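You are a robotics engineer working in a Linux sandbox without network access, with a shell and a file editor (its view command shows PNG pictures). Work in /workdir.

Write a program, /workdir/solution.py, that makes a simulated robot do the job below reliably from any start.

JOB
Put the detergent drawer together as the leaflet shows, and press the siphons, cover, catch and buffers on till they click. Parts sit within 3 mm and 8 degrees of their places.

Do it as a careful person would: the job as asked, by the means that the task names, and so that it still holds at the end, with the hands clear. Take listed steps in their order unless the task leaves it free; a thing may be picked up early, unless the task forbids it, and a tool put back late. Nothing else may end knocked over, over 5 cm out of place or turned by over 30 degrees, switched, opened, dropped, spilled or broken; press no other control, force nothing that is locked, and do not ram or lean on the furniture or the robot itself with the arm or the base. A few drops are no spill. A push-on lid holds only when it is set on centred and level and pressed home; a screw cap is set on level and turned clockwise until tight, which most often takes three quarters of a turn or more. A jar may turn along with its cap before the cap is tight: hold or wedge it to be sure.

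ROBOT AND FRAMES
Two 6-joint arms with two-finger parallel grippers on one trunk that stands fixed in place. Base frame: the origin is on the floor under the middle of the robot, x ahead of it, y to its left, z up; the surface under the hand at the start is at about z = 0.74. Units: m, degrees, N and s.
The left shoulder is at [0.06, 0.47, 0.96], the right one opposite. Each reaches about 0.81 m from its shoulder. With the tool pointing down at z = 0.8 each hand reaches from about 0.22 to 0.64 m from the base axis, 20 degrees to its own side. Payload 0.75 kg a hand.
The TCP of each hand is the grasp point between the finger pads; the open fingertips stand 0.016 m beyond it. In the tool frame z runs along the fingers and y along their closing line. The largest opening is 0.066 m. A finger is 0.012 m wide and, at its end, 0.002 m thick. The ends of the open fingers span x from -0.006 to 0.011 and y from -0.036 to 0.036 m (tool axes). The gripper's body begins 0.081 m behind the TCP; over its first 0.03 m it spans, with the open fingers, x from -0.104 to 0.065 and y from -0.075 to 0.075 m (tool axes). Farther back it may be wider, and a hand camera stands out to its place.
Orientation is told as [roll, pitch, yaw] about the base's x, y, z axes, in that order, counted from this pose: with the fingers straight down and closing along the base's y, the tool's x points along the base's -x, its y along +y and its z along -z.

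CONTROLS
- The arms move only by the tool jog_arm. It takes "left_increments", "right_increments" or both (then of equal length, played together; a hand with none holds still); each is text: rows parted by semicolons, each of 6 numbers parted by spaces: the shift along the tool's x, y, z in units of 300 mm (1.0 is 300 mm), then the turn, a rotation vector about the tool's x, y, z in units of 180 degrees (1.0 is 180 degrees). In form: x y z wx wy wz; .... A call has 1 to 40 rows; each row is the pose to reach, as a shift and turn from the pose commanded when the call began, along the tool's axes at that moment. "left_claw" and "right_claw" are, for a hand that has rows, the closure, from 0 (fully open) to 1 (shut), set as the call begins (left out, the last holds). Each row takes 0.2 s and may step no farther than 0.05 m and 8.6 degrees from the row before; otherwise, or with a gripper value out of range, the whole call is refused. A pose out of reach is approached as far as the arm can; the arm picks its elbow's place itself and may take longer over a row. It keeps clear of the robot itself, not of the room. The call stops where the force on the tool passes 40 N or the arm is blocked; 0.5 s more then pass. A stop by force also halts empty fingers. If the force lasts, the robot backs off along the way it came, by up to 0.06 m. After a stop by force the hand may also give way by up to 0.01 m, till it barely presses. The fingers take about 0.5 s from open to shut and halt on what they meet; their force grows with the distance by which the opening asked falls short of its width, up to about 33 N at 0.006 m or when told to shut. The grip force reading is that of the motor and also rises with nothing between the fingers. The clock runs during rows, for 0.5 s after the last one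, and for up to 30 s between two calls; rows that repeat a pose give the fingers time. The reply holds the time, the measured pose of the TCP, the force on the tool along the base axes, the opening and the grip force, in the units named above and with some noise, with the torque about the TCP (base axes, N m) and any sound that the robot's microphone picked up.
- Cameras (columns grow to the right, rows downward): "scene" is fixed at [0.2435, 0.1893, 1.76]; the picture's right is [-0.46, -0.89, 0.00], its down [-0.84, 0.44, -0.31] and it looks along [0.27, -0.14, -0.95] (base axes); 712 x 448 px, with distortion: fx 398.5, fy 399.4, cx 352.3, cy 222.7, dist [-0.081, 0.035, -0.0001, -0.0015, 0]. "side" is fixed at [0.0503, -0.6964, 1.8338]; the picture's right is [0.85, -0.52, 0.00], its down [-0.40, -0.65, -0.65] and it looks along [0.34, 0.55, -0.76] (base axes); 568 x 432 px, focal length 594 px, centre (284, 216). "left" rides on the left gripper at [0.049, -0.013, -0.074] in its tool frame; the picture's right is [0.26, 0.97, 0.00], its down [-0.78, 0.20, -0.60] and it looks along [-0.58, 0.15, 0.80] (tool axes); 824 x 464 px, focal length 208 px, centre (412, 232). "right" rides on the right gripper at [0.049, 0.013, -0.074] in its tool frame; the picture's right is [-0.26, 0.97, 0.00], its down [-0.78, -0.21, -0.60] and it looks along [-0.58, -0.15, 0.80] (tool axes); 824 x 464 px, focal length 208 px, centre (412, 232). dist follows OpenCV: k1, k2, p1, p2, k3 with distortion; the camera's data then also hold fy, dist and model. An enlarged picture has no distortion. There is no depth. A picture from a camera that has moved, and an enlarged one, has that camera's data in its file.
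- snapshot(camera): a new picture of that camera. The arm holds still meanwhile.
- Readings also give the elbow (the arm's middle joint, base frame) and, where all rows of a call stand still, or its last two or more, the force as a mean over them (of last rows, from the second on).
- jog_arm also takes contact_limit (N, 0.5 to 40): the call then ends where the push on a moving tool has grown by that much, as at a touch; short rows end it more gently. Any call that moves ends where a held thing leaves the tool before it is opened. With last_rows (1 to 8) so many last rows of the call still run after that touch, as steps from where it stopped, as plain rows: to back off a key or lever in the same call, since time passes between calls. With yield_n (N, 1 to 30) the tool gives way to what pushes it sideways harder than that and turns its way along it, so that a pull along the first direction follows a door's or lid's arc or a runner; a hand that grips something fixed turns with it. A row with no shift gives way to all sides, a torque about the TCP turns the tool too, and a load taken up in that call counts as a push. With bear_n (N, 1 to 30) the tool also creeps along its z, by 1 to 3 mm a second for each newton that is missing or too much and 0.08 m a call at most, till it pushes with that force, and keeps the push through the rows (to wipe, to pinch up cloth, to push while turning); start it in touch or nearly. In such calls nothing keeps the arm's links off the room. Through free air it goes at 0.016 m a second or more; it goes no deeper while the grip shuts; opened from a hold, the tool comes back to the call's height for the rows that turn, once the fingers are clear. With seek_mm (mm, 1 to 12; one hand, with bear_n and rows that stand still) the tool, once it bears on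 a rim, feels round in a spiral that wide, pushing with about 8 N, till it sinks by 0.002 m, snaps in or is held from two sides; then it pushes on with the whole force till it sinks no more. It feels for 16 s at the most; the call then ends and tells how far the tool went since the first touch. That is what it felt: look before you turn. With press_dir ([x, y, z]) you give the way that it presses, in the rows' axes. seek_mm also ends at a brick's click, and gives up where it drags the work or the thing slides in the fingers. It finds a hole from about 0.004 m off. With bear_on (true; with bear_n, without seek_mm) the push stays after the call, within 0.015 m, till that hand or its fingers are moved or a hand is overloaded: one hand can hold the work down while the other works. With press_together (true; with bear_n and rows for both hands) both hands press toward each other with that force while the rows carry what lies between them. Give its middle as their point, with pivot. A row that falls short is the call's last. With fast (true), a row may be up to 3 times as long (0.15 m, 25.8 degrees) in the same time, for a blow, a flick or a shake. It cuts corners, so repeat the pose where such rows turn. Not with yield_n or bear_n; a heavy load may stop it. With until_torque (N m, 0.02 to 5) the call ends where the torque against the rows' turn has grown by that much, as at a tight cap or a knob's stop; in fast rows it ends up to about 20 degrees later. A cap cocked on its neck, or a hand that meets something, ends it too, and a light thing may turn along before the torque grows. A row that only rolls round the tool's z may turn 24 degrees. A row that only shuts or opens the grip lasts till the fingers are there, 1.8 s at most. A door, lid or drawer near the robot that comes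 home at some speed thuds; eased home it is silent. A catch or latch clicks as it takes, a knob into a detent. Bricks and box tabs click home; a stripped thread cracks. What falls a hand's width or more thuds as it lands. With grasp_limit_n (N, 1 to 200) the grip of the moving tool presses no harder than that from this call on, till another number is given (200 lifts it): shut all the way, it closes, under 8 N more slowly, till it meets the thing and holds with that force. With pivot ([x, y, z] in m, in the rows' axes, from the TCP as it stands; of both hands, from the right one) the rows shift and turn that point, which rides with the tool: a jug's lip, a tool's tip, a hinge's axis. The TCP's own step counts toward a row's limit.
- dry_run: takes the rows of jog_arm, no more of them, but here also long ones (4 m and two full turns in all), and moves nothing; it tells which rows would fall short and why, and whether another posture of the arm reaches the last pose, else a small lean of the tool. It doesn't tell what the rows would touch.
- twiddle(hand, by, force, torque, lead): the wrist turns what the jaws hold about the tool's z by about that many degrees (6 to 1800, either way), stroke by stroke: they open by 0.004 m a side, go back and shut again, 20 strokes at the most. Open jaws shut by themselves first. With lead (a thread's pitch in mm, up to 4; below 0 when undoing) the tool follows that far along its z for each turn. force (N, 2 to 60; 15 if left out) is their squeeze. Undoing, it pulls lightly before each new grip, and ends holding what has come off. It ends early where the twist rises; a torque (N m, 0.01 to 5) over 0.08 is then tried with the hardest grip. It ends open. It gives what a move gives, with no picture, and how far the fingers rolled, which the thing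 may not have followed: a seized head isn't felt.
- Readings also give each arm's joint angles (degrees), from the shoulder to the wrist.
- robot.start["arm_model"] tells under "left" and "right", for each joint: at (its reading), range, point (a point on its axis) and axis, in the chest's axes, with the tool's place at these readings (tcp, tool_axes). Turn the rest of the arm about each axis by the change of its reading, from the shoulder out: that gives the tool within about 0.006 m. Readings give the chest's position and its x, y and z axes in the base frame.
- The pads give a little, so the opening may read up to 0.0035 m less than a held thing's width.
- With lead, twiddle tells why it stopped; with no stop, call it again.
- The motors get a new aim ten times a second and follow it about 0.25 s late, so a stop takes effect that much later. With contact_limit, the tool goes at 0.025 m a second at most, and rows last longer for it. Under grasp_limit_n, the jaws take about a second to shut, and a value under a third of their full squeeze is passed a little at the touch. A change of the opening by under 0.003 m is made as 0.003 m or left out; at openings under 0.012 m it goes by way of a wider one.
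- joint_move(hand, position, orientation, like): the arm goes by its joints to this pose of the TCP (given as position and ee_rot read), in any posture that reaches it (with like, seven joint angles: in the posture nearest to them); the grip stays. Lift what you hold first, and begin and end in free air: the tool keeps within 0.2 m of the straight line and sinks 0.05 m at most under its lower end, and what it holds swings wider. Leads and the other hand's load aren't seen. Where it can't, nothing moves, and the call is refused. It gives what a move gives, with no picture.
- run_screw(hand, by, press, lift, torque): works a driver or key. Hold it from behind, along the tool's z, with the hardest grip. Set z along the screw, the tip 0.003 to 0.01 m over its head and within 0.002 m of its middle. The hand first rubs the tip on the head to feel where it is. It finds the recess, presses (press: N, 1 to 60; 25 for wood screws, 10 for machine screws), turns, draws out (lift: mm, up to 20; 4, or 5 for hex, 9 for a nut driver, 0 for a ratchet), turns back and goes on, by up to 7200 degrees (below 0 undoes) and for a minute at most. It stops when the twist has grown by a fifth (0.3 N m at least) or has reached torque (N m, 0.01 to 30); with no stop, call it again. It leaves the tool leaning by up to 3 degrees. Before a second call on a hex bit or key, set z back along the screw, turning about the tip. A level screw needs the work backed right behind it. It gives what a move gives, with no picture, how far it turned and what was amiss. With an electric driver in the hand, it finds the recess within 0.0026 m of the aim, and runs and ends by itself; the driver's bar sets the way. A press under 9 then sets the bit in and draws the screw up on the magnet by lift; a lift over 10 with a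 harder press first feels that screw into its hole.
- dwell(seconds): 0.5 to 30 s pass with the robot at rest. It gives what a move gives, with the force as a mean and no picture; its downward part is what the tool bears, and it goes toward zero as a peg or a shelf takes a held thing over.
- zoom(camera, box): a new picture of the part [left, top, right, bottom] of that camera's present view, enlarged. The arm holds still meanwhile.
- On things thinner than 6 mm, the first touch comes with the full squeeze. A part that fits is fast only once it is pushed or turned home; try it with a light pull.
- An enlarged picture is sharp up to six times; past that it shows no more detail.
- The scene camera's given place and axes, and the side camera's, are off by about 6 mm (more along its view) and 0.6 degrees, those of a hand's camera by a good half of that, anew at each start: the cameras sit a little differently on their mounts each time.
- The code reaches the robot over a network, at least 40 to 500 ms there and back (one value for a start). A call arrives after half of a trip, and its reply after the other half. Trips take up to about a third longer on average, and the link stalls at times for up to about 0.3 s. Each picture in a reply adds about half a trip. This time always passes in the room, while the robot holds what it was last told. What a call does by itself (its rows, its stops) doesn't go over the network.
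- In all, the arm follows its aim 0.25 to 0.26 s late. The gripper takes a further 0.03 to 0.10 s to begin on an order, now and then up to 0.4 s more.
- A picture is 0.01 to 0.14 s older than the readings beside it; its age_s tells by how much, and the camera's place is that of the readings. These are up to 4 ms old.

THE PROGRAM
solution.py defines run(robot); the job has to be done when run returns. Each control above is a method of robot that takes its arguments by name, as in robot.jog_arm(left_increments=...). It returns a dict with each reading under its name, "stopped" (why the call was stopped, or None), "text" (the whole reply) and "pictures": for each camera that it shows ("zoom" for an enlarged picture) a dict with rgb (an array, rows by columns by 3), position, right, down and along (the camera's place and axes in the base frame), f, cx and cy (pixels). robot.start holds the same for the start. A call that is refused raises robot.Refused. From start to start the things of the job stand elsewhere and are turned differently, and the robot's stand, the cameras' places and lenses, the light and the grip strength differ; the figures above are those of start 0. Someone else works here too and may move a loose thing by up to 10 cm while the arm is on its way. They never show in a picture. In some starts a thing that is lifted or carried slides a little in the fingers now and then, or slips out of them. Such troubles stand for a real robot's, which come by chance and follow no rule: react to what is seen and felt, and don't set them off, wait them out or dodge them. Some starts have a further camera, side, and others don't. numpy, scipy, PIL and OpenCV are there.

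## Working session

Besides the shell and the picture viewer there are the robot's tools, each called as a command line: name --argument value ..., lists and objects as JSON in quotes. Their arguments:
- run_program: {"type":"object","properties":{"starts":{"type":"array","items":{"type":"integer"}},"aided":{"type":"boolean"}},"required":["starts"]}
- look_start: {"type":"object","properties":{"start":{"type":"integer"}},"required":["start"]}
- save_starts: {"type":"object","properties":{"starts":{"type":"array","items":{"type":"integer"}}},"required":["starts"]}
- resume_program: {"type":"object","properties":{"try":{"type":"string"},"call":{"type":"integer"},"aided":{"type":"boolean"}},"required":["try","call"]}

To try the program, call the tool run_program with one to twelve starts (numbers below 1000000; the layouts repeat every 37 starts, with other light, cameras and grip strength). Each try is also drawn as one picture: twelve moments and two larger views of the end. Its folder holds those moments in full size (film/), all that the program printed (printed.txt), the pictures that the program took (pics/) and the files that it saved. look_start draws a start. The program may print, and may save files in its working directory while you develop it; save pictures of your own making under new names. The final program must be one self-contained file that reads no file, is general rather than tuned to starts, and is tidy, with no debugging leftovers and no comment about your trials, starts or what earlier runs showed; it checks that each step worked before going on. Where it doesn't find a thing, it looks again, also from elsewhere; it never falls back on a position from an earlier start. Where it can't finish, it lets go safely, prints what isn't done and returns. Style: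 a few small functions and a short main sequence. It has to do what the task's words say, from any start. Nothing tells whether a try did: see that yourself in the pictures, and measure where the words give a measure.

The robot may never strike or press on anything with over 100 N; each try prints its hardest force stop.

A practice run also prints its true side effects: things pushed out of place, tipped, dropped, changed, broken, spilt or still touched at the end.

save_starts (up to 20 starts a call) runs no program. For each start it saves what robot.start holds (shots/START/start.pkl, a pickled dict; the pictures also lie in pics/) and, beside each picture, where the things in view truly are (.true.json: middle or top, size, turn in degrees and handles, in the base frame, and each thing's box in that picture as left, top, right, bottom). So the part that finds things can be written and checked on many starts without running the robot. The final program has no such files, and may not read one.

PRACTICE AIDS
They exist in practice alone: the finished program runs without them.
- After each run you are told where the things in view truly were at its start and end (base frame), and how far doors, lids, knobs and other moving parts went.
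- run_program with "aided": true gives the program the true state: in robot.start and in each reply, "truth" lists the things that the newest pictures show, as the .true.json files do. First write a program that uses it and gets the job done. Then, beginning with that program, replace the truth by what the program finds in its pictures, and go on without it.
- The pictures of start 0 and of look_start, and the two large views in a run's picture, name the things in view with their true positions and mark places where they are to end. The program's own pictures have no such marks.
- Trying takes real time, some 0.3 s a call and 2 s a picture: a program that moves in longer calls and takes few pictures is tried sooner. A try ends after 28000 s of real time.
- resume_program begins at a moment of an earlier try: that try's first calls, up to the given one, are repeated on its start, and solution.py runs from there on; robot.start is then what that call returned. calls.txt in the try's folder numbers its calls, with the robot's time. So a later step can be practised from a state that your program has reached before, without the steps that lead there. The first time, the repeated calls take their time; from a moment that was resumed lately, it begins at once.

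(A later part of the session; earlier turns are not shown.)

```bash
cd /workdir; cat src/00_head.py src/10_shapes.py src/20_vision.py src/30_things.py
```

```text
"""Assemble the detergent drawer with two arms.

Known shapes are fitted to the edges in the pictures. The scene camera finds the parts; the hand
cameras calibrate the arms on the drawer, and measure each part in the fingers and over its seat.
Lengths are metres unless a name or a comment says mm; poses are 4 x 4 matrices.
"""
import collections
import functools
import itertools

import cv2
import numpy as np
from scipy import ndimage
from scipy.optimize import least_squares
from scipy.spatial import ConvexHull, cKDTree
from scipy.spatial.transform import Rotation

MM = 0.001
DEG = np.pi / 180
X, Y, Z = np.eye(3)
RANDOM = np.random.default_rng(0)


class Trouble(Exception):
    """A step that did not work."""


# ---------------------------------------------------------------- poses

def rot(vector):
    return Rotation.from_rotvec(vector).as_matrix()


def rotvec(matrix):
    return Rotation.from_matrix(matrix).as_rotvec()


def pose(position=(0, 0, 0), rotation=np.eye(3)):
    T = np.eye(4)
    T[:3, :3], T[:3, 3] = rotation, position
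    return T


def inv(T):
    return pose(-T[:3, :3].T @ T[:3, 3], T[:3, :3].T)


def apply(T, points):
    return np.asarray(points) @ T[:3, :3].T + T[:3, 3]


def unit(v):
    return v / np.maximum(np.linalg.norm(v, axis=-1, keepdims=True), 1e-12)


def nudged(T, step):
    """T shifted by step[:3] and turned about its own origin by step[3:], in the outer axes."""
    return pose(T[:3, 3] + step[:3], rot(step[3:]) @ T[:3, :3])


def shifted(T, shift):
    return pose(T[:3, 3] + shift, T[:3, :3])


def gap(A, B):
    """The step that nudges B onto A."""
    return np.r_[A[:3, 3] - B[:3, 3], rotvec(A[:3, :3] @ B[:3, :3].T)]


def yaw_of(T):
    return np.arctan2(T[1, 0], T[0, 0])


# ---------------------------------------------------------------- shapes

class Solid:
    """A convex solid, from its corner points in mm."""

    def __init__(self, corners, colour, sharp=True):
        self.corners = np.asarray(corners, float) * MM
        self.colour, self.sharp = np.array(colour, float), sharp
        hull = ConvexHull(self.corners)
        self.planes = hull.equations[np.unique(hull.equations.round(6), axis=0, return_index=True)[1]]
        face, corner = np.nonzero(hull.neighbors > np.arange(len(hull.neighbors))[:, None])
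        sides = np.stack([hull.equations[face, :3], hull.equations[hull.neighbors[face, corner], :3]], 1)
        ends = np.stack([hull.simplices[face, (corner + 1) % 3], hull.simplices[face, (corner + 2) % 3]], 1)
        bent = (sides[:, 0] * sides[:, 1]).sum(1) < 1 - 1e-6
        self.ends, self.sides = ends[bent], sides[bent]
        self.centre = (self.corners.min(0) + self.corners.max(0)) / 2
        self.radius = np.linalg.norm(self.corners - self.centre, axis=1).max()

    def outline(self, eye):
        """Corner numbers of the silhouette edges and the sharp edges seen from the eye."""
        facing = np.einsum('nk,nsk->ns', eye - self.corners[self.ends[:, 0]], self.sides) > 0
        crease = self.sharp & ((self.sides[:, 0] * self.sides[:, 1]).sum(1) < 0.6)
        return self.ends[(facing[:, 0] != facing[:, 1]) | (facing.all(1) & crease)]

    def hit(self, eye, rays):
        """Numbers of the rays that meet the solid, how far along, and the normals there."""
        to_centre = self.centre - eye
        near = np.nonzero(to_centre @ to_centre - (rays @ to_centre) ** 2 < self.radius ** 2)[0]
        slope = rays[near] @ self.planes[:, :3].T + 1e-12
        reach = -(self.planes[:, :3] @ eye + self.planes[:, 3]) / slope
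        enter = np.where(slope < 0, reach, -np.inf)
        first = enter.max(1)
        met = (first > 0) & (first < np.where(slope > 0, reach, np.inf).min(1))
        return near[met], first[met], self.planes[enter[met].argmax(1), :3]

    def distance(self, points):
        """A lower bound of the points' distances from the solid; negative inside it."""
        return (points @ self.planes[:, :3].T + self.planes[:, 3]).max(1)


def box(xs, ys, zs, colour, fillet=0):
    corners = np.array(list(itertools.product(xs, ys, zs)), float)
    if not fillet:
        return Solid(corners, colour)
    outward = np.sign(corners - corners.mean(0))
    octant = unit(np.array([v for v in itertools.product(range(4), repeat=3) if sum(v) == 3], float))
    return Solid((corners[:, None] + fillet * outward[:, None] * (octant - 1)).reshape(-1, 3), colour, False)


def lathe(x, y, profile, colour, sharp=True):
    """An upright round solid, from (radius, height) pairs."""
    turns = np.arange(32) * np.pi / 16
    return Solid([(x + r * np.cos(a), y + r * np.sin(a), z) for r, z in profile for a in turns], colour, sharp)


# ---------------------------------------------------------------- fitting shapes to pictures

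class View:
    """A picture without distortion, and the pose of its camera (x right, y down, z along)."""

    def __init__(self, picture, eye=None):
        self.f, self.centre = picture['f'], np.array([picture['cx'], picture['cy']]) - 0.5
        left, _, right = np.linalg.svd(np.c_[picture['right'], picture['down'], picture['along']])
        self.pose = pose(picture['position'], left @ right) if eye is None else eye
        self.rgb = np.ascontiguousarray(picture['rgb'], np.float32)
        self.size = np.array(self.rgb.shape[1::-1])
        self.smooth = cv2.GaussianBlur(self.rgb, (0, 0), 0.7)

    def project(self, points):
        local = apply(inv(self.pose), points)
        return self.centre + self.f * local[..., :2] / np.maximum(local[..., 2:], 1e-3)

    def rays(self, pixels):
        flat = (np.asarray(pixels, float) - self.centre) / self.f
        return unit(flat @ self.pose[:3, :2].T + self.pose[:3, 2])

    def inside(self, pixels, border=0):
        return ((pixels >= border) & (pixels <= self.size - 1 - border)).all(-1)

    def colours(self, pixels):
        grid = pixels.astype(np.float32)
        return cv2.remap(self.smooth, grid[..., 0], grid[..., 1], cv2.INTER_CUBIC, borderMode=cv2.BORDER_REPLICATE)


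def cast(things, eye, rays):
    """Depth, plain colour and normal of what the rays meet first among the (solids, pose) pairs."""
    depth = np.full(len(rays), 9.0)
    colour, normal = np.tile(np.array(GREY, float), (len(rays), 1)), np.tile(Z, (len(rays), 1))
    for solids, T in things:
        local_eye, local_rays = apply(inv(T), eye), rays @ T[:3, :3]
        for solid in solids:
            which, reach, normals = solid.hit(local_eye, local_rays)
            nearer = reach < depth[which]
            which = which[nearer]
            depth[which], colour[which], normal[which] = reach[nearer], solid.colour, normals[nearer] @ T[:3, :3].T
    return depth, colour, normal


def edge_points(view, solids, T, spacing):
    """Points along the edges that face the camera, their directions, and each one's share of a pixel spacing."""
    eye = apply(inv(T), view.pose[:3, 3])
    ends = np.concatenate([solid.corners[solid.outline(eye)] for solid in solids])
    lengths = np.linalg.norm(ends[:, 1] - ends[:, 0], axis=1)
    counts = np.ceil(lengths / (0.25 * MM)).astype(int)
    edge = np.repeat(np.arange(len(ends)), counts)
    along = (np.arange(len(edge)) - np.repeat(np.cumsum(counts) - counts, counts) + 0.5) / counts[edge]
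    steps = ((ends[:, 1] - ends[:, 0]) / counts[:, None])[edge]
    points = ends[edge, 0] + steps * (along * counts[edge])[:, None]
    pixels = view.project(apply(T, points))
    runs = view.project(apply(T, points + steps)) - pixels
    seen = view.inside(pixels, 3) & (apply(inv(view.pose) @ T, points)[:, 2] > 0.01)
    walked = np.cumsum(np.linalg.norm(runs, axis=1) * seen) // spacing
    pick = np.nonzero(np.diff(walked, prepend=0))[0]
    return points[pick], pixels[pick], unit(runs[pick])


class Edges:
    """The visible edges of a shape in a view, with how well the picture matches across each of them."""

    def __init__(self, view, solids, T, others, veil, reach, spacing):
        self.view, self.reach = view, reach
        local, pixels, runs = edge_points(view, solids, T, spacing)
        across = runs[:, ::-1] * [1, -1]
        eye = view.pose[:3, 3]
        rays = view.rays(np.concatenate([pixels + 0.8 * across, pixels - 0.8 * across]))
        depth, colour, normal = (np.stack(np.split(a, 2)) for a in cast([(solids, T)] + others, eye, rays))
        distance = np.linalg.norm(apply(T, local) - eye, axis=1)
        shade = colour * (0.8 + 0.2 * normal[..., 2:])
        contrast = shade[0] - shade[1]
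        step = np.abs(depth[0] - depth[1]) > 0.002 + 12 * distance / view.f
        differ = step | (np.abs(colour[0] - colour[1]).sum(1) > 0) | ((normal[0] * normal[1]).sum(1) < 0.8)
        keep = differ & (depth.max(0) > distance - 0.0005 - 2 * distance / view.f)
        keep &= cast(veil, eye, view.rays(pixels))[0] > distance
        self.local, self.pixels, self.across, self.runs = local[keep], pixels[keep], across[keep], runs[keep]
        self.contrast = contrast[keep]
        self.count = keep.sum()
        if self.count:
            self.measure()

    def measure(self):
        offsets = np.arange(-2 * self.reach - 1, 2 * self.reach + 2) / 2
        line = self.pixels[:, None] + offsets[:, None] * self.across[:, None]
        profile = sum(self.view.colours(line + k * self.runs[:, None]) for k in (-1.5, 0, 1.5)) / 3
        slope = profile[:, 2:] - profile[:, :-2]
        slope /= np.sqrt(profile[:, 1:-1].mean(2, keepdims=True) / 128 + 0.1)
        size = np.linalg.norm(self.contrast, axis=1)
        hue = self.contrast - self.contrast.mean(1, keepdims=True)
        hue *= np.linalg.norm(hue, axis=1, keepdims=True) > 45
        signed = np.maximum(np.einsum('nsk,cnk->cns', slope, unit(np.array([self.contrast, hue]))).max(0), 0)
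        unsigned = np.abs(slope.sum(2)) / 3 ** 0.5
        self.plain = size > 120
        self.strength = np.where((size > 40)[:, None], np.maximum(signed, 0.25 * unsigned * ~self.plain[:, None]),
                                 0.6 * unsigned)
        peak = self.strength >= ndimage.maximum_filter1d(self.strength, 5, axis=1)
        peak &= self.view.inside(line[:, 1:-1], 1)
        peak[:, [0, -1]] = False
        half = np.clip(0.12 * size, 7, 20)[:, None]
        self.merit = peak * self.strength ** 2 / (self.strength ** 2 + half ** 2)
        before, after = np.roll(self.strength, 1, 1), np.roll(self.strength, -1, 1)
        self.places = offsets[1:-1] + 0.25 * (before - after) / np.minimum(before - 2 * self.strength + after, -1e-6)

    def moves(self, T):
        """How far each edge point moves across its edge, in pixels, per nudge of the shape."""
        arms = self.local @ T[:3, :3].T
        local = apply(inv(self.view.pose), arms + T[:3, 3])
        lean = -(self.across * local[:, :2]).sum(1) / local[:, 2]
        pull = self.view.f / local[:, 2:] * np.c_[self.across, lean] @ self.view.pose[:3, :3].T
        return np.c_[pull, np.cross(arms, pull)]

    def offsets(self, T):
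        return ((self.view.project(apply(T, self.local)) - self.pixels) * self.across).sum(1)

    def matches(self, T, width):
        """For each edge point, the way to its likeliest edge in the picture and the trust in that edge."""
        ways = self.places - self.offsets(T)[:, None]
        trust = self.merit * np.exp(-0.5 * np.minimum((ways / width) ** 2, 50))
        best = np.arange(self.count), trust.argmax(1)
        return ways[best], trust[best]


def search(edges, T, spread, rng):
    """The best nudge within the spread (6 x n), by sampling ever more narrowly."""
    moves = np.concatenate([e.moves(T) for e in edges]) @ spread
    merit = np.concatenate([e.merit for e in edges])
    rows = np.arange(len(merit))
    middle = merit.shape[1] // 2
    draws = rng.normal(size=(1500, spread.shape[1]))
    draws[0] = 0
    blur = np.median(np.linalg.norm(moves, axis=1)) / 2.5
    metric = moves.T @ moves / len(moves)
    while True:
        blur = max(blur, 0.8)
        table = np.minimum(ndimage.gaussian_filter1d(merit, 2 * blur, axis=1, mode='constant') * 5 * blur, 1)
        table[:, [0, -1]] = table.mean()
        slots = np.clip(np.rint(2 * draws @ moves.T).astype(int) + middle, 0, 2 * middle)
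        score = table[rows, slots].mean(1) - 0.004 * (draws ** 2).sum(1)
        best = draws[np.argsort(-score)[:30]]
        if blur == 0.8:
            return spread @ best[0]
        jitter = np.linalg.cholesky(np.linalg.inv(metric * len(metric) / blur ** 2 + 6 * np.eye(len(metric))))
        draws = np.r_[best, np.repeat(best, 20, 0) + rng.normal(size=(600, len(metric))) @ jitter.T]
        blur *= 0.75


class Fit:
    """The pose at which a shape matches the views, starting from a guess with a spread (6 x n).

    others are (solids, pose) pairs that hide the shape or lie behind it; veil are those that only hide it.
    Of the edge points sought, count were found, which makes the share score; information is that of the pictures.
    """

    def __init__(self, views, solids, guess, spread, others=(), veil=(), spacing=5, wide=True):
        self.pose, self.score, self.count, self.sought, self.information = guess, 0, 0, 0, np.zeros((6, 6))
        self.views, self.solids, self.others, self.veil = views, solids, list(others), list(veil)
        rng = np.random.default_rng(0)
        for narrowing in (1, 0.35)[:2 * wide]:
            edges = self.edges(2 * spacing, 4)
            if edges:
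                sizes = np.concatenate([np.linalg.norm(e.moves(self.pose) @ spread, axis=1) for e in edges])
                edges = self.edges(2 * spacing, int(np.clip(3 * narrowing * np.quantile(sizes, 0.8), 5, 70)))
                self.pose = nudged(self.pose, search(edges, self.pose, spread * narrowing, rng))
        for widths in ((2.5, 2, 1.5, 1.5), (1.5, 1, 1, 1)):
            self.last = self.edges(spacing, 6)
            for width in widths if self.last else ():
                self.refine(guess, spread, width)

    def edges(self, spacing, reach):
        found = [Edges(v, self.solids, self.pose, self.others, self.veil, reach, spacing) for v in self.views]
        return [e for e in found if e.count > 3]

    def refine(self, guess, spread, width):
        moves = np.concatenate([e.moves(self.pose) for e in self.last])
        ways, trust = map(np.concatenate, zip(*[e.matches(self.pose, width) for e in self.last]))
        weight = np.where(np.concatenate([e.plain for e in self.last]), 1, 0.4)
        self.count, self.sought = trust @ weight, weight.sum()
        self.score = self.count / self.sought
        weight = weight * trust / (1 + self.count / 40) / 0.5 ** 2
        self.information = moves.T @ (moves * weight[:, None])
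        pull = moves.T @ (weight * ways) + self.information @ gap(self.pose, guess)
        amounts = np.linalg.solve(spread.T @ self.information @ spread + np.eye(spread.shape[1]), spread.T @ pull)
        self.pose = nudged(guess, spread @ amounts)


# ---------------------------------------------------------------- the things of the job (mm)

GREY, WHITE, DARK, BLACK = (140, 143, 146), (228, 228, 224), (48, 50, 53), (28, 28, 28)
PINK, BLUE, GREEN, YELLOW = (225, 100, 155), (65, 145, 220), (80, 185, 105), (220, 190, 50)
ORANGE, STEEL, TEAL, WOOD = (245, 140, 50), (125, 129, 134), (25, 70, 72), (150, 112, 72)
TABLE = 0.74
SIDES, SLOTS = (-1, 1), (-24, 24)


class Thing:
    """Something on the table. Its origin lies in its underside, which rests base mm above the table.

    Its main colour shows in patches up to patchy mm apart. Its carrier is the thing or the arm that bears it.
    """

    def __init__(self, name, solids, grips=(), turns=1, base=0, patchy=4):
        self.name, self.solids, self.grips, self.turns = name, solids, grips, turns
        self.base, self.patchy = base * MM, patchy * MM
        self.corners = np.concatenate([solid.corners for solid in solids])
        self.radius = np.linalg.norm(self.corners[:, :2], axis=1).max()
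        self.height, self.vivid = self.corners[:, 2].max(), np.ptp(solids[0].colour) > 100
        self.pose, self.carrier, self.fallen = None, None, False

    def lose(self):
        """From now on the thing may lie anywhere and anyhow."""
        self.pose, self.carrier, self.fallen = None, None, True


class Part(Thing):
    """A thing with a seat (x, y, z, yaw) in the drawer, whose guides it meets at the height entry.

    turns is the number of its turns about z that look alike, 0 if it is round.
    A grip is (x, y, z) of the pinch, the yaw of the closing line, and the width there.
    """

    def __init__(self, name, solids, turns, seat, entry, grips, clicks=False, early=0, **looks):
        super().__init__(name, solids, grips, turns, **looks)
        self.seat = pose(np.array(seat[:3]) * MM, rot(seat[3] * DEG * Z))
        self.entry, self.clicks, self.early = (entry - seat[2]) * MM, clicks, early * MM
        self.top = np.array([*np.array(grips[0][:2]) * MM, self.height])
        self.squat, self.long = not turns and self.height < 2 * self.radius, self.radius > 0.06
        self.done, self.tries = False, 0


def rib(middle, span, bottom, top, across=False):
    """A guide rib with a roof-like top, thin along x (or along y, if across)."""
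    profile = (1.75, bottom), (1.75, top - 1.5), (0.55, top)
    section = [(middle + side * half, z) for side in SIDES for half, z in profile]
    return Solid([(v, u, z) if across else (u, v, z) for u, z in section for v in span], WHITE)


def post(x, y, radius, bottom, top, chamfer, colour=WHITE):
    return lathe(x, y, [(radius, bottom), (radius, top - chamfer[1]), (radius - chamfer[0], top)], colour)


def hole(y, half, colour, square=False):
    """The dark mouth of a hole in an underside."""
    shade = np.multiply(colour, 0.4)
    if square:
        return box((-half, half), (y - half, y + half), (-0.05, 0.05), shade)
    return lathe(0, y, [(half, -0.05), (half, 0.05)], shade)


def drawer_shape():
    """x points to the drawer's rear, y to its far side."""
    solids = [box((-115, 115), (-70, 70), (0, 4), WHITE), box((-138, -114), (-60, 60), (0, 4.3), WHITE),
              box((114, 141), (-64, 64), (31.4, 35.8), WHITE),
              post(-62, 0, 4.3, 4, 38, (1.1, 2), PINK), post(84, 0, 4.3, 4, 38, (1.1, 2), BLUE),
              post(48, 0, 3.5, 4, 60, (0.9, 1.5))]
    for s in SIDES:
        solids += [box((-115, 115), (s * 70, s * 67.4), (0, 50), WHITE),
                   box((s * 115, s * 112.4), (-70, 70), (0, 50), WHITE),
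                   post(-128, s * 45, 4, 4.3, 43.5, (2.2, 3.5)), rib(73 + s * 31.4, (61, 67.4), 4, 48)]
        solids += [rib(-s * 20 + t * 4.1, (s * 61, s * 67.4), 4, 48) for t in SIDES]
        solids += [rib(t * 20 + u * 4.1, (s * 106, s * 112.4), 4, 48, True) for t in SIDES for u in SIDES]
    solids += [post(128, y, 3.5, 35.8, 46, (0.9, 1.6)) for y in (-50, 0, 50)]
    return solids + [box((x - 1.8, x + 1.8), (s * 35, s * 53), (4, 4.1), (100, 105, 112))
                     for x, s in ((-66, 1), (-53.7, -1), (-46.3, -1))]


def holder_shape(half_length, clips):
    """A board with two slots along x, each between pairs of clips."""
    return [box((-half_length, half_length), (-45, 45), (0, 5), WOOD)] + [
        box(clip, (slot + s * 2.45, slot + s * 7), (1, 16), WOOD) for slot in SLOTS for clip in clips for s in SIDES]


def divider(name, y, yaw):
    solids = [box((-111.5, 111.5), (-2, 2), (0, 46), WHITE)] + [rib(20 + s * 4.15, (-7, 0), 0, 43.5) for s in SIDES]
    grips = [(x, 0, 38, 90, 4) for x in (0, -20, -40, 45, -60, 62)]
    return Part(name, solids, 1, (0, y, 4, yaw), 48, grips, base=5)


def gate(name, colour, x, y):
    solids = [box((-22, 22), (-2, 2), (0, 46), colour), box((-10, 10), (-2, 2), (45, 62), colour)]
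    return Part(name, solids, 2, (x, y, 4, 90), 48, [(0, 0, 57, 90, 4), (0, 0, 58.5, 0, 20)], base=5)


def siphon(name, colour, x):
    solids = [post(0, 0, 8, 0, 40, (1.2, 2), colour), hole(0, 6.2, colour)]
    return Part(name, solids, 0, (x, 0, 4, 0), 38, [(0, 0, 35, 0, 16)], clicks=True, early=12)


def buffer(name, y):
    solids = [post(0, 0, 9, 0, 16, (1.5, 3), BLACK), hole(0, 5, BLACK)]
    return Part(name, solids, 0, (128, y, 36, 0), 46, [(0, 0, 11.5, 0, 18)], clicks=True)


def parts_in_order():
    """The parts in the order of the leaflet."""
    cover = [box((-38, 38), (-22, 22), (0, 2.5), BLUE), box((-26, -10), (-8, 8), (1, 18), BLUE)]
    sieve = [box((-29, 29), (-21.5, 21.5), (0, 43), STEEL), box((-4, 4), (-18, 18), (2, 61), STEEL),
             box((-25.8, 25.8), (-18.3, 18.3), (2, 43.05), DARK)]
    front = [box((-11, 11), (-84, 84), (0, 60), WHITE), box((-21, -11), (-40, 40), (39, 47), TEAL),
             box((-11.2, -10), (-66, 66), (12, 30), TEAL)] + [hole(45 * s, 6, WHITE, True) for s in SIDES]
    catch = [box((-10, 10), (-14, 14), (0, 11), ORANGE), box((-10, 10), (-14, 14), (10, 17), ORANGE, fillet=1.5),
             hole(0, 5, ORANGE, True)]
    return [divider('far divider', 20, 180), divider('near divider', -20, 0),
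            gate('green gate', GREEN, 20, -44.5), gate('yellow baffle', YELLOW, -20, 44.5),
            siphon('pink siphon', PINK, -62), siphon('blue siphon', BLUE, 84),
            Part('cover', cover, 1, (66, 0, 50, 0), 60, [(-18, 0, 14, yaw, 16) for yaw in (0, 90)], clicks=True),
            Part('sieve', sieve, 2, (73, 44.5, 4, 0), 50, [(0, 0, 56, 0, 8)], patchy=16),
            buffer('far buffer', 50), buffer('near buffer', -50),
            Part('catch', catch, 2, (128, 0, 36, 0), 46, [(0, 0, 12, 90, 28)], clicks=True),
            Part('front', front, 1, (-128, 0, 4, 0), 44, [(0, y, 58, 0, 22) for y in (0, -20, 20, -40, 40)])]


class World:
    """All things, each with the pose at which it was last seen."""

    def __init__(self):
        near_wall = [(x, -68.7, 44, 90, 2.6) for x in (-5, -25, -45, 45, -65)]
        self.drawer = Thing('drawer', drawer_shape(), near_wall, base=3, patchy=14)
        self.mat = Thing('mat', [box((-164.7, 164.7), (-94.7, 94.7), (0, 3), DARK)], turns=2)
        self.holders = [Thing('divider holder', holder_shape(90, ((-84, -66), (66, 84))), turns=2, patchy=36),
                        Thing('gate holder', holder_shape(28, ((-15, 15),)), turns=2, patchy=24)]
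        easel = [(x, y, z) for x, z in ((0, 0), (135, 290), (170, 0)) for y in (-210, 210)]
        self.leaflet = Thing('leaflet', [Solid(easel, WHITE)])
        self.parts = parts_in_order()
        self.things = [self.leaflet, self.drawer, self.mat] + self.holders + self.parts

    def others(self, left_out=None):
        """Solids and poses of the things whose places are known."""
        return [(t.solids, t.pose) for t in self.things if t.pose is not None and t is not left_out]

    def supposing(self, thing, T):
        """Solids and poses of the other things, if this one were at T with the parts that it bears."""
        return [(t.solids, T @ inv(thing.pose) @ t.pose if t.carrier is thing else t.pose)
                for t in self.things if t.pose is not None and t is not thing]

    def put(self, thing, T):
        """Note a thing's new pose; the parts that it bears go with it."""
        for part in self.parts:
            if part.carrier is thing:
                part.pose = T @ inv(thing.pose) @ part.pose
        thing.pose = T
```

```bash
cd /workdir; cat src/75_looking.py src/77_finding.py src/90_main.py
```

```text
# ---------------------------------------------------------------- measuring with the hands' cameras

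CARRIED, HOVERING, GUIDED = ((3, 3), (6, 8)), ((1, 1.5), (5, 7)), ((1, 2),)
NUDGED = spread_of((2, 2, 0.7), (0.15, 0.15, 0.7))


def look_at(arm, world, thing, spread, view=None):
    """Measure the pose of a thing near the hand."""
    view = view or arm.view(around(thing, thing.pose, 0.02))
    exact, rough = arm.hand()
    for narrowing in (1, 0.5):
        others = world.others(thing) + exact + arm.load()
        fit = Fit([view], thing.solids, thing.pose, spread * narrowing, others, rough, spacing=4)
        world.put(thing, fit.pose)
    if fit.score < 0.35 or fit.count < 12:
        raise Trouble(f'the {thing.name} is not where it was')


def stand_by(watcher, world, work):
    """Bring the idle arm to its post, from where it sees the drawer; to its rest if the work is too near that post."""
    target = world.drawer.pose[:3, 3]
    post = target + [-0.17, 0.33 * watcher.outward, 0.21]
    clear = np.linalg.norm((post - work)[:2]) > 0.26
    goal = facing(watcher, post, target, lean=5) if clear else watcher.rest
    if abs(watcher.q - goal).max() > 5 * DEG:
        travel(watcher, world, goal)
        watcher.open_to(WIDEST)
    watcher.watching = clear


def watch(watcher, world):
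    """Views of the drawer by the arm at its post (one or none), with the camera's pose taken from the drawer itself."""
    drawer, worker = world.drawer, watcher.other
    if not watcher.watching:
        return []
    corners = around(drawer, drawer.pose, 0.01)
    view = watcher.view(np.r_[corners, corners + 0.055 * Z], 6)
    veil = sum(watcher.hand() + worker.hand(), worker.load())
    for shift, turn in ((5, 1), (2, 0.4)):
        weights = locate(view, drawer.solids, drawer.pose, shift, turn, world.others(drawer), veil)
    return [] if weights is None else [view]


def fit_part(arm, world, part, T, spreads):
    """The best fit of the part near T, as both hands see it. A wider spread has to be clearly better to be believed."""
    views = [arm.view(around(part, T, 0.012), 6)] + watch(arm.other, world)
    exact, rough = arm.hand()
    fits = [Fit(views, part.solids, T, spread, world.others(part) + exact, sum(arm.other.hand(), rough), spacing=4)
            for spread in spreads]
    return max(fits, key=lambda fit: fit.score - 0.06 * fits.index(fit))


def holds(arm):
    return arm.held is not None and arm.opening > 0.4 * arm.width


def clamped(arm):
    """The grip as the pads allow it: shifted from the grasp only along them, and turned only about the closing line."""
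    change = arm.grip @ arm.grasp
    turn = about_y(rotvec(change[:3, :3])[1])
    return pose(apply(change, PINCH) * [1, 0, 1] - turn @ PINCH, turn) @ inv(arm.grasp)


def look_at_grip(arm, world, slides):
    """Measure how the held part sits between the fingers. slides are the (mm, degrees) that it may have moved there."""
    part, tool = arm.held, arm.tool
    if not holds(arm):
        raise Trouble(f'the {part.name} has slipped out')
    T = tool @ clamped(arm)
    about_pinch = np.kron(np.eye(2), tool[:3, :3])
    about_pinch[:3, 3:] = np.cross(tool[:3, :3].T, T[:3, 3] - apply(tool, PINCH)).T
    spreads = [about_pinch @ spread_of((shift, 0.5, shift), (0.4, turn, 1)) for shift, turn in slides]
    fit = fit_part(arm, world, part, T, spreads)
    if fit.score < 0.18:
        raise Trouble(f'the {part.name} is not in the fingers as it should be')
    arm.grip = inv(tool) @ fit.pose


def look_at_work(arm, world, slides):
    """Measure both the drawer and the part that the hand holds over it or in it."""
    look_at(arm, world, world.drawer, NUDGED, arm.view())
    look_at_grip(arm, world, slides)


def misplacement(part, T, seat):
    """How far the part at T is from the seat at worst: sideways, and in height."""
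    marks = part.corners if part.turns else np.array([0 * Z, part.top])
    miss = min((abs(apply(inv(S) @ T, marks) - marks).max(0) for S in alike(part, seat)), key=np.linalg.norm)
    return np.hypot(*miss[:2]), miss[2]


def inspect(arm, world, part, seat):
    """Measure where a part just left at this seat has come to rest. For one that clicks, the click will tell."""
    look_at(arm, world, world.drawer, NUDGED, arm.view())
    T = world.drawer.pose @ seat
    fit = fit_part(arm, world, part, T, [spread_of((0.5, 0.5, 1), (0.5, 0.5, 0.5)), spread_of((2, 2, 7), (2, 2, 2))])
    log('  inspect', part.name, 's%.2f n%d' % (fit.score, fit.count), np.array(misplacement(part, fit.pose, T)) * 1e3)
    seen = fit.score > (0.25 if part.vivid else 0.47)
    part.pose = fit.pose if seen and max(misplacement(part, fit.pose, T)) > 2.5 * MM else T
    if not seen and not part.clicks:
        part.lose()
        raise Trouble(f'the {part.name} is not seen where it was left')

# ---------------------------------------------------------------- finding a part that may lie anywhere and anyhow

TABLETOP = [box((190, 980), (-620, 620), (700, TABLE / MM), GREY)], np.eye(4)
TUB = box((-113.5, 113.5), (-68.5, 68.5), (0, 44), WHITE)


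def misfit(seen, colour, darkest):
    """How unlike the colour, in any shade down to the darkest, the seen tones are: from 0 to 1."""
    gloss = (0, 25, 50) if np.ptp(colour) > 100 else (0,)
    samples = tones([np.multiply(colour, shade) + g for shade in np.geomspace(darkest, 1.15, 10) for g in gloss])
    return np.minimum(cKDTree(samples).query(seen)[0] / 0.16, 1) ** 2


def surface(part, count):
    """Points spread evenly over the part's outside, with their normals and the numbers of their solids."""
    hulls = [ConvexHull(solid.corners) for solid in part.solids]
    faces = np.concatenate([hull.points[hull.simplices] for hull in hulls])
    areas = np.linalg.norm(np.cross(faces[:, 1] - faces[:, 0], faces[:, 2] - faces[:, 0]), axis=1)
    chosen = np.searchsorted(np.cumsum(areas) / areas.sum(), (np.arange(count) + 0.5) / count)
    points = np.einsum('nk,nkd->nd', RANDOM.dirichlet(np.ones(3), count), faces[chosen])
    normals = np.concatenate([hull.equations[:, :3] for hull in hulls])[chosen]
    owners = np.repeat(np.arange(len(hulls)), [len(hull.simplices) for hull in hulls])[chosen]
    outside = np.min([solid.distance(points + 0.00002 * normals) for solid in part.solids], axis=0) > 0
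    return points[outside], normals[outside], owners[outside]


class Evidence:
    """Where in a view a part's colours fit better (up to 1) or worse than those of the things known to be there."""
    STEP = 2

    def __init__(self, view, cell, part):
        self.view, self.eye, world = view, view.pose[:3, 3], cell.world
        hands = [pair for arm in cell.arms for pair in sum(arm.hand(), [])]
        self.veil = [(world.leaflet.solids, world.leaflet.pose)] + hands
        pixels = np.stack(np.meshgrid(*(np.arange(0, size, self.STEP) for size in view.size)), -1)
        shape, rays, rgb = pixels.shape[:2], view.rays(pixels).reshape(-1, 3), np.maximum(view.colours(pixels), 1)
        depth, plain, _ = cast(world.others(part) + [TABLETOP], self.eye, rays)
        in_tub = TUB.distance(apply(inv(world.drawer.pose), self.eye + rays * depth[:, None])) < 0
        plain[in_tub & (plain == WHITE).all(1)] *= 0.65      # it is shady in there
        clear = (cast(self.veil, self.eye, rays)[0] > depth + 0.001).reshape(shape)
        self.depth, plain = ndimage.maximum_filter(depth.reshape(shape), 3), plain.reshape(rgb.shape)
        ratios = (rgb / plain)[clear & (plain.min(-1) > 130)]
        light = np.median(ratios / ratios.mean(1, keepdims=True), axis=0) * np.quantile(ratios.mean(1), 0.7)
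        seen, odd = tones(rgb / light), np.ones(shape)
        for colour in np.unique(plain.reshape(-1, 3), axis=0):
            near = ndimage.maximum_filter((plain == colour).all(-1), 5)
            odd[near] = np.minimum(odd[near], misfit(seen[near], colour, min(80 / colour.max(), 0.55)))
        known = ndimage.minimum_filter(clear, 7)
        self.maps = np.array([[ndimage.gaussian_filter(known * (odd - misfit(seen, solid.colour, darkest) - 0.05), 1)
                               for darkest in (0.35, 0.7 if solid.colour.min() > 200 else 0.35)]
                              for solid in part.solids])

    def patches(self):
        """Rays through the patches that speak most for the part."""
        labels, count = ndimage.label(self.maps[0, 0] > 0.2)
        sums = ndimage.sum_labels(self.maps[0, 0], labels, range(1, count + 1))
        best = [k + 1 for k in np.argsort(-sums)[:3] if sums[k] > 1.5]
        return [self.view.rays(np.argwhere(labels == k)[:, ::-1] * self.STEP) for k in best]

    def weigh(self, points, normals, owners):
        """The evidence for each set of surface points."""
        ways = self.eye - points
        distance = np.linalg.norm(ways, axis=-1)
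        pixels = self.view.project(points)
        cells = np.clip(np.rint(pixels / self.STEP).astype(int), 0, np.array(self.depth.shape[::-1]) - 1)
        j, i = cells.transpose(2, 0, 1)
        shown = self.view.inside(pixels) & (distance < self.depth[i, j] + 0.003)
        facing_share = np.maximum((ways * normals).sum(-1) / distance, 0)
        return 4 * (shown * facing_share * self.maps[owners, 1 * (normals[..., 2] > 0.7), i, j]).mean(-1)


def climb(merit, centres, turns, size, leaning):
    """Improve many poses of a thing of this size by ever smaller random steps; give the best ones, in order."""
    merits, rounds = merit(centres, turns), 110 if leaning else 40
    freedom = np.array([size, size, 0.3 * size, leaning, leaning, 1])
    for count, step in zip(np.geomspace(len(merits), 20, rounds).astype(int), np.geomspace(0.35, 0.02, rounds)):
        keep = np.argsort(-merits)[:count]
        centres, turns, merits = centres[keep], turns[keep], merits[keep]
        steps = RANDOM.normal(size=(count, 6)) * step * RANDOM.uniform(0.2, 1.5, (count, 1)) * freedom
        trial = centres + steps[:, :3], Rotation.from_rotvec(steps[:, 3:]) * turns
        tried = merit(*trial)
        better = tried > merits
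        centres[better], turns[better], merits[better] = trial[0][better], trial[1][better], tried[better]
    return [pose(centres[k], turns[k].as_matrix()) for k in np.argsort(-merits)]


def likely_poses(part, evidence, relief, places):
    """Poses of the part near the places, flat on each of its sides and leaning, with how well they fit the evidence."""
    centre, (points, normals, owners) = (part.corners.min(0) + part.corners.max(0)) / 2, surface(part, 250)

    def merit(centres, turns):
        matrices = turns.as_matrix().transpose(0, 2, 1)
        placed = centres[:, None] + (points - centre) @ matrices
        gaps = relief.gaps(placed)
        return (np.mean([e.weigh(placed, normals @ matrices, owners) for e in evidence], axis=0)
                - (gaps < -0.002).mean(1) - 10 * np.maximum(gaps.min(1) - 0.002, 0))

    found = []
    for side in (0 * X, np.pi * X, np.pi / 2 * X, -np.pi / 2 * X, np.pi / 2 * Y, -np.pi / 2 * Y, None):
        leaning, count = side is None, 1200 if side is None else 400
        turns = Rotation.random(count, RANDOM) if leaning else (
            Rotation.from_rotvec(np.outer(RANDOM.uniform(0, 2 * np.pi, count), Z)) * Rotation.from_rotvec(side))
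        centres = RANDOM.choice(places, count) - turns.apply(RANDOM.choice(points, count) - centre)
        if not leaning:
            centres[:, 2] -= relief.gaps(centres) + ((part.corners - centre) @ rot(side)[2]).min()
        bests = climb(merit, centres, turns, np.clip(part.radius, 0.02, 0.06), leaning)[:8 if leaning else 1]
        for best, flip in itertools.product(bests, (0 * X, X, Y, Z)):
            T = best @ pose(rotation=rot(np.pi * flip)) @ pose(-centre)
            if all(max(misplacement(part, T, other)) > 0.006 for _, other in found):
                found.append((merit(best[None, :3, 3], Rotation.from_matrix([T[:3, :3]]))[0], T))
    return sorted(found, key=lambda pair: -pair[0])[:16]


def look_from_sides(cell, part, target, reach, headings=(0, 50, 95)):
    """Evidence of the part within reach of the target, from the camera of the nearer hand at several places."""
    arm, evidence = min(cell.arms, key=lambda arm: np.linalg.norm(arm.shoulder - target)), []
    arm.open_to(WIDEST)
    for heading in np.radians(headings):
        way = (target - 0.06 * about_z(-arm.outward * heading) @ X - arm.shoulder) * [1, 1, 0]
        way = unit(way) * np.clip(np.linalg.norm(way), 0.22, 0.54)
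        travel(arm, cell.world, facing(arm, np.r_[(arm.shoulder + way)[:2], TABLE + 0.15], target))
        corners = target + reach * np.array(list(itertools.product(SIDES, SIDES, (-0.3, 0.5))))
        evidence.append(Evidence(arm.view(corners, 5), cell, part))
    travel(arm, cell.world, arm.rest)
    return evidence


def judge(world, part, evidence, T):
    """Fit the part's edges near T; give that pose, and the numbers of edge points found and sought, view by view."""
    others, veil = world.others(part), [pair for e in evidence for pair in e.veil]
    T = Fit([e.view for e in evidence], part.solids, T, spread_of([1.5] * 3, [3] * 3), others, veil, spacing=4).pose
    fits = [Fit([e.view], part.solids, T, spread_of([1] * 3, [1.5] * 3), others, e.veil, spacing=4) for e in evidence]
    return T, sum(fit.count for fit in fits), sum(fit.sought for fit in fits)


def best_pose(world, part, evidence, places):
    """The pose near the places that accounts best for the colours and the edges seen, or None if none does."""
    seat = world.drawer.pose @ part.seat
    trials = [pair for pair in likely_poses(part, evidence, Relief(world.others(part), 0), places) if pair[0] > 0.03]
    if np.linalg.norm(places - seat[:3, 3], axis=1).min() < 0.02 and (trials or not part.vivid):
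        trials.append((trials[0][0] if trials else 0, seat))
    share = 0.2 if part.vivid else 0.4
    judged = [(merit + (found - 0.4 * sought) / 100, T) for merit, guess in trials
              for T, found, sought in [judge(world, part, evidence, guess)] if found > max(share * sought, 20)]
    log('  poses', len(trials), [(round(float(m), 2), T[2, 2].round(1).item()) for m, T in sorted(judged, key=lambda p: -p[0])[:5]])
    return max(judged, key=lambda pair: pair[0], default=(0, None))[1]


def suspects(cell, part):
    """Sets of points where the part may be: under patches of its colour that some camera sees, or at its seat."""
    def under(overview):
        for patch in overview.patches():
            rays = RANDOM.choice(patch, 1500)
            levels = TABLE + RANDOM.uniform(0, 0.07, (len(rays), 1))
            yield overview.eye + rays * (levels - overview.eye[2]) / rays[:, 2:]

    yield from under(Evidence(cell.scene.view([(x, y, TABLE) for x in (0.22, 0.82) for y in STRIPS[0]]), cell, part))
    yield apply(cell.world.drawer.pose @ part.seat, surface(part, 1500)[0])
    for y in (0, -0.3, 0.3):
        for overview in look_from_sides(cell, part, np.array([0.48, y, TABLE]), 0.25, (0, 95)):
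            yield from under(overview)


def find(cell, part):
    """Find the part, however it lies, by looking closely at each place where it may be."""
    reach = 0.035 + 1.5 * part.radius
    rest(cell)
    for places in suspects(cell, part):
        target = np.r_[places.mean(0)[:2], TABLE + 0.02]
        evidence = look_from_sides(cell, part, target, reach)
        square = target + reach * np.array(list(itertools.product(SIDES, SIDES, [0])))
        evidence.append(Evidence(cell.scene.view(square), cell, part))
        dump(cell, part, evidence, places)
        part.pose = best_pose(cell.world, part, evidence, places)
        if part.pose is not None:
            return
    raise Trouble(f'the {part.name} is not to be seen')


def tell_way_round(cell, arm):
    """Show two sides of the held part to the scene camera, and settle which way round it is in the fingers."""
    part, centre, merits = arm.held, arm.held.solids[0].centre, np.zeros(4)
    flips = [pose(centre, rot(np.pi * axis)) @ pose(-centre) for axis in (0 * X, X, Y, Z)]
    look_at_grip(arm, cell.world, CARRIED)
    travel(arm.other, cell.world, arm.other.rest)
    for twist in (-90, 90):
        turn = about_z(-90 * arm.outward * DEG) @ about_y(-75 * DEG) @ DOWN @ about_z(twist * arm.outward * DEG)
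        travel(arm, cell.world, arm.model.joints(pose((0.42, 0.25 * arm.outward, TABLE + 0.21), turn)))
        T, (exact, rough) = arm.tool @ arm.grip, arm.hand()
        views, others = [cell.scene.view(around(part, T, 0.02))], cell.world.others() + exact
        T = Fit(views, part.solids[:1], T, spread_of([6] * 3, [3] * 3), others, rough, spacing=4).pose
        fits = [Fit(views, part.solids[1:], T @ flip, spread_of([0.7] * 3, [0.4] * 3),
                    others + [(part.solids[:1], T)], rough, spacing=3) for flip in flips]
        merits += [fit.count - 0.4 * fit.sought for fit in fits]
        log('  way round', merits)
    flip = flips[merits.argmax()]
    arm.grip, arm.grasp = arm.grip @ flip, inv(flip) @ arm.grasp

# ---------------------------------------------------------------- the job

DRAWN = 0.14    # the drawer is drawn this far toward the robot, so that the hands reach into all of it


class Cell:
    """The robot and what it knows. home is the pose at which the drawer stood at first."""

    def __init__(self, robot):
        self.robot, self.world, self.home = robot, World(), None
        self.scene = Scene(robot, self.world, 'scene', View(robot.start['pictures']['scene']).pose)
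        self.arms = left, right = [Arm(robot, side) for side in ('left', 'right')]
        left.other, right.other = right, left


def withdraw(cell):
    """Take both hands away from the work; only a part that is still held well comes along."""
    for arm in cell.arms:
        arm.relax()
        if arm.held is cell.world.drawer:
            let_go(arm, cell.world)
        elif arm.held and not holds(arm):
            arm.held.lose()
            arm.held = None
        if not arm.held:
            arm.open_to(opening_for(arm.opening, 0.007))
        if arm.tool[2, 3] < CLEAR + 0.05:
            lift(arm, step=0.008, free=False)
    rest(cell)
    for arm in cell.arms:
        arm.anchor(arm.aim)


def recover(cell):
    """Withdraw, and find everything anew."""
    withdraw(cell)
    find_drawer(cell)
    if not any(arm.held for arm in cell.arms):
        cell.scene.survey()


def attempt(cell, step, *arguments, tries=10):
    """Do a step; after any trouble look again and go on with it. Tell whether it was done."""
    for count in range(tries):
        try:
            if count:
                recover(cell)
            step(cell, *arguments)
            return True
        except (Trouble, cell.robot.Refused) as trouble:
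            print(f'Trouble: {trouble}.')
            log('TROUBLE', trouble, traceback.format_exc().split('\n')[-4:-3])
    return False


def look_round(cell):
    for arm in cell.arms:
        arm.anchor(arm.rest)
    cell.scene.level()
    cell.scene.survey()
    cell.home = cell.world.drawer.pose


def put_on(cell, part):
    """Slide the drawer to where the part's seat is in reach (home for the front), and put the part on.

    When that keeps failing, the part is laid down and sought afresh.
    """
    part.tries += 1
    if part.tries % 4 == 0 and not part.done:
        put_away(cell)
        part.lose()
    slide_drawer(cell, shifted(cell.home, -DRAWN * cell.home[:3, 1] * (part is not cell.world.parts[-1])))
    assemble(cell, part)


def finish(cell):
    """Leave the hands empty and clear of the work, and the drawer at home."""
    withdraw(cell)
    put_away(cell)
    if cell.home is not None:
        slide_drawer(cell, cell.home)
    rest(cell)


def run(robot):
    cell = Cell(robot)
    steps = [(look_round,)] + [(calibrate, arm) for arm in cell.arms] + [(put_on, part) for part in cell.world.parts]
    for step in steps:
        if not attempt(cell, *step):
            break
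    attempt(cell, finish, tries=3)
    left_over = [part.name for part in cell.world.parts if not part.done]
    print(f'Not done: {", ".join(left_over)}.' if left_over else 'The drawer is put together.')
```

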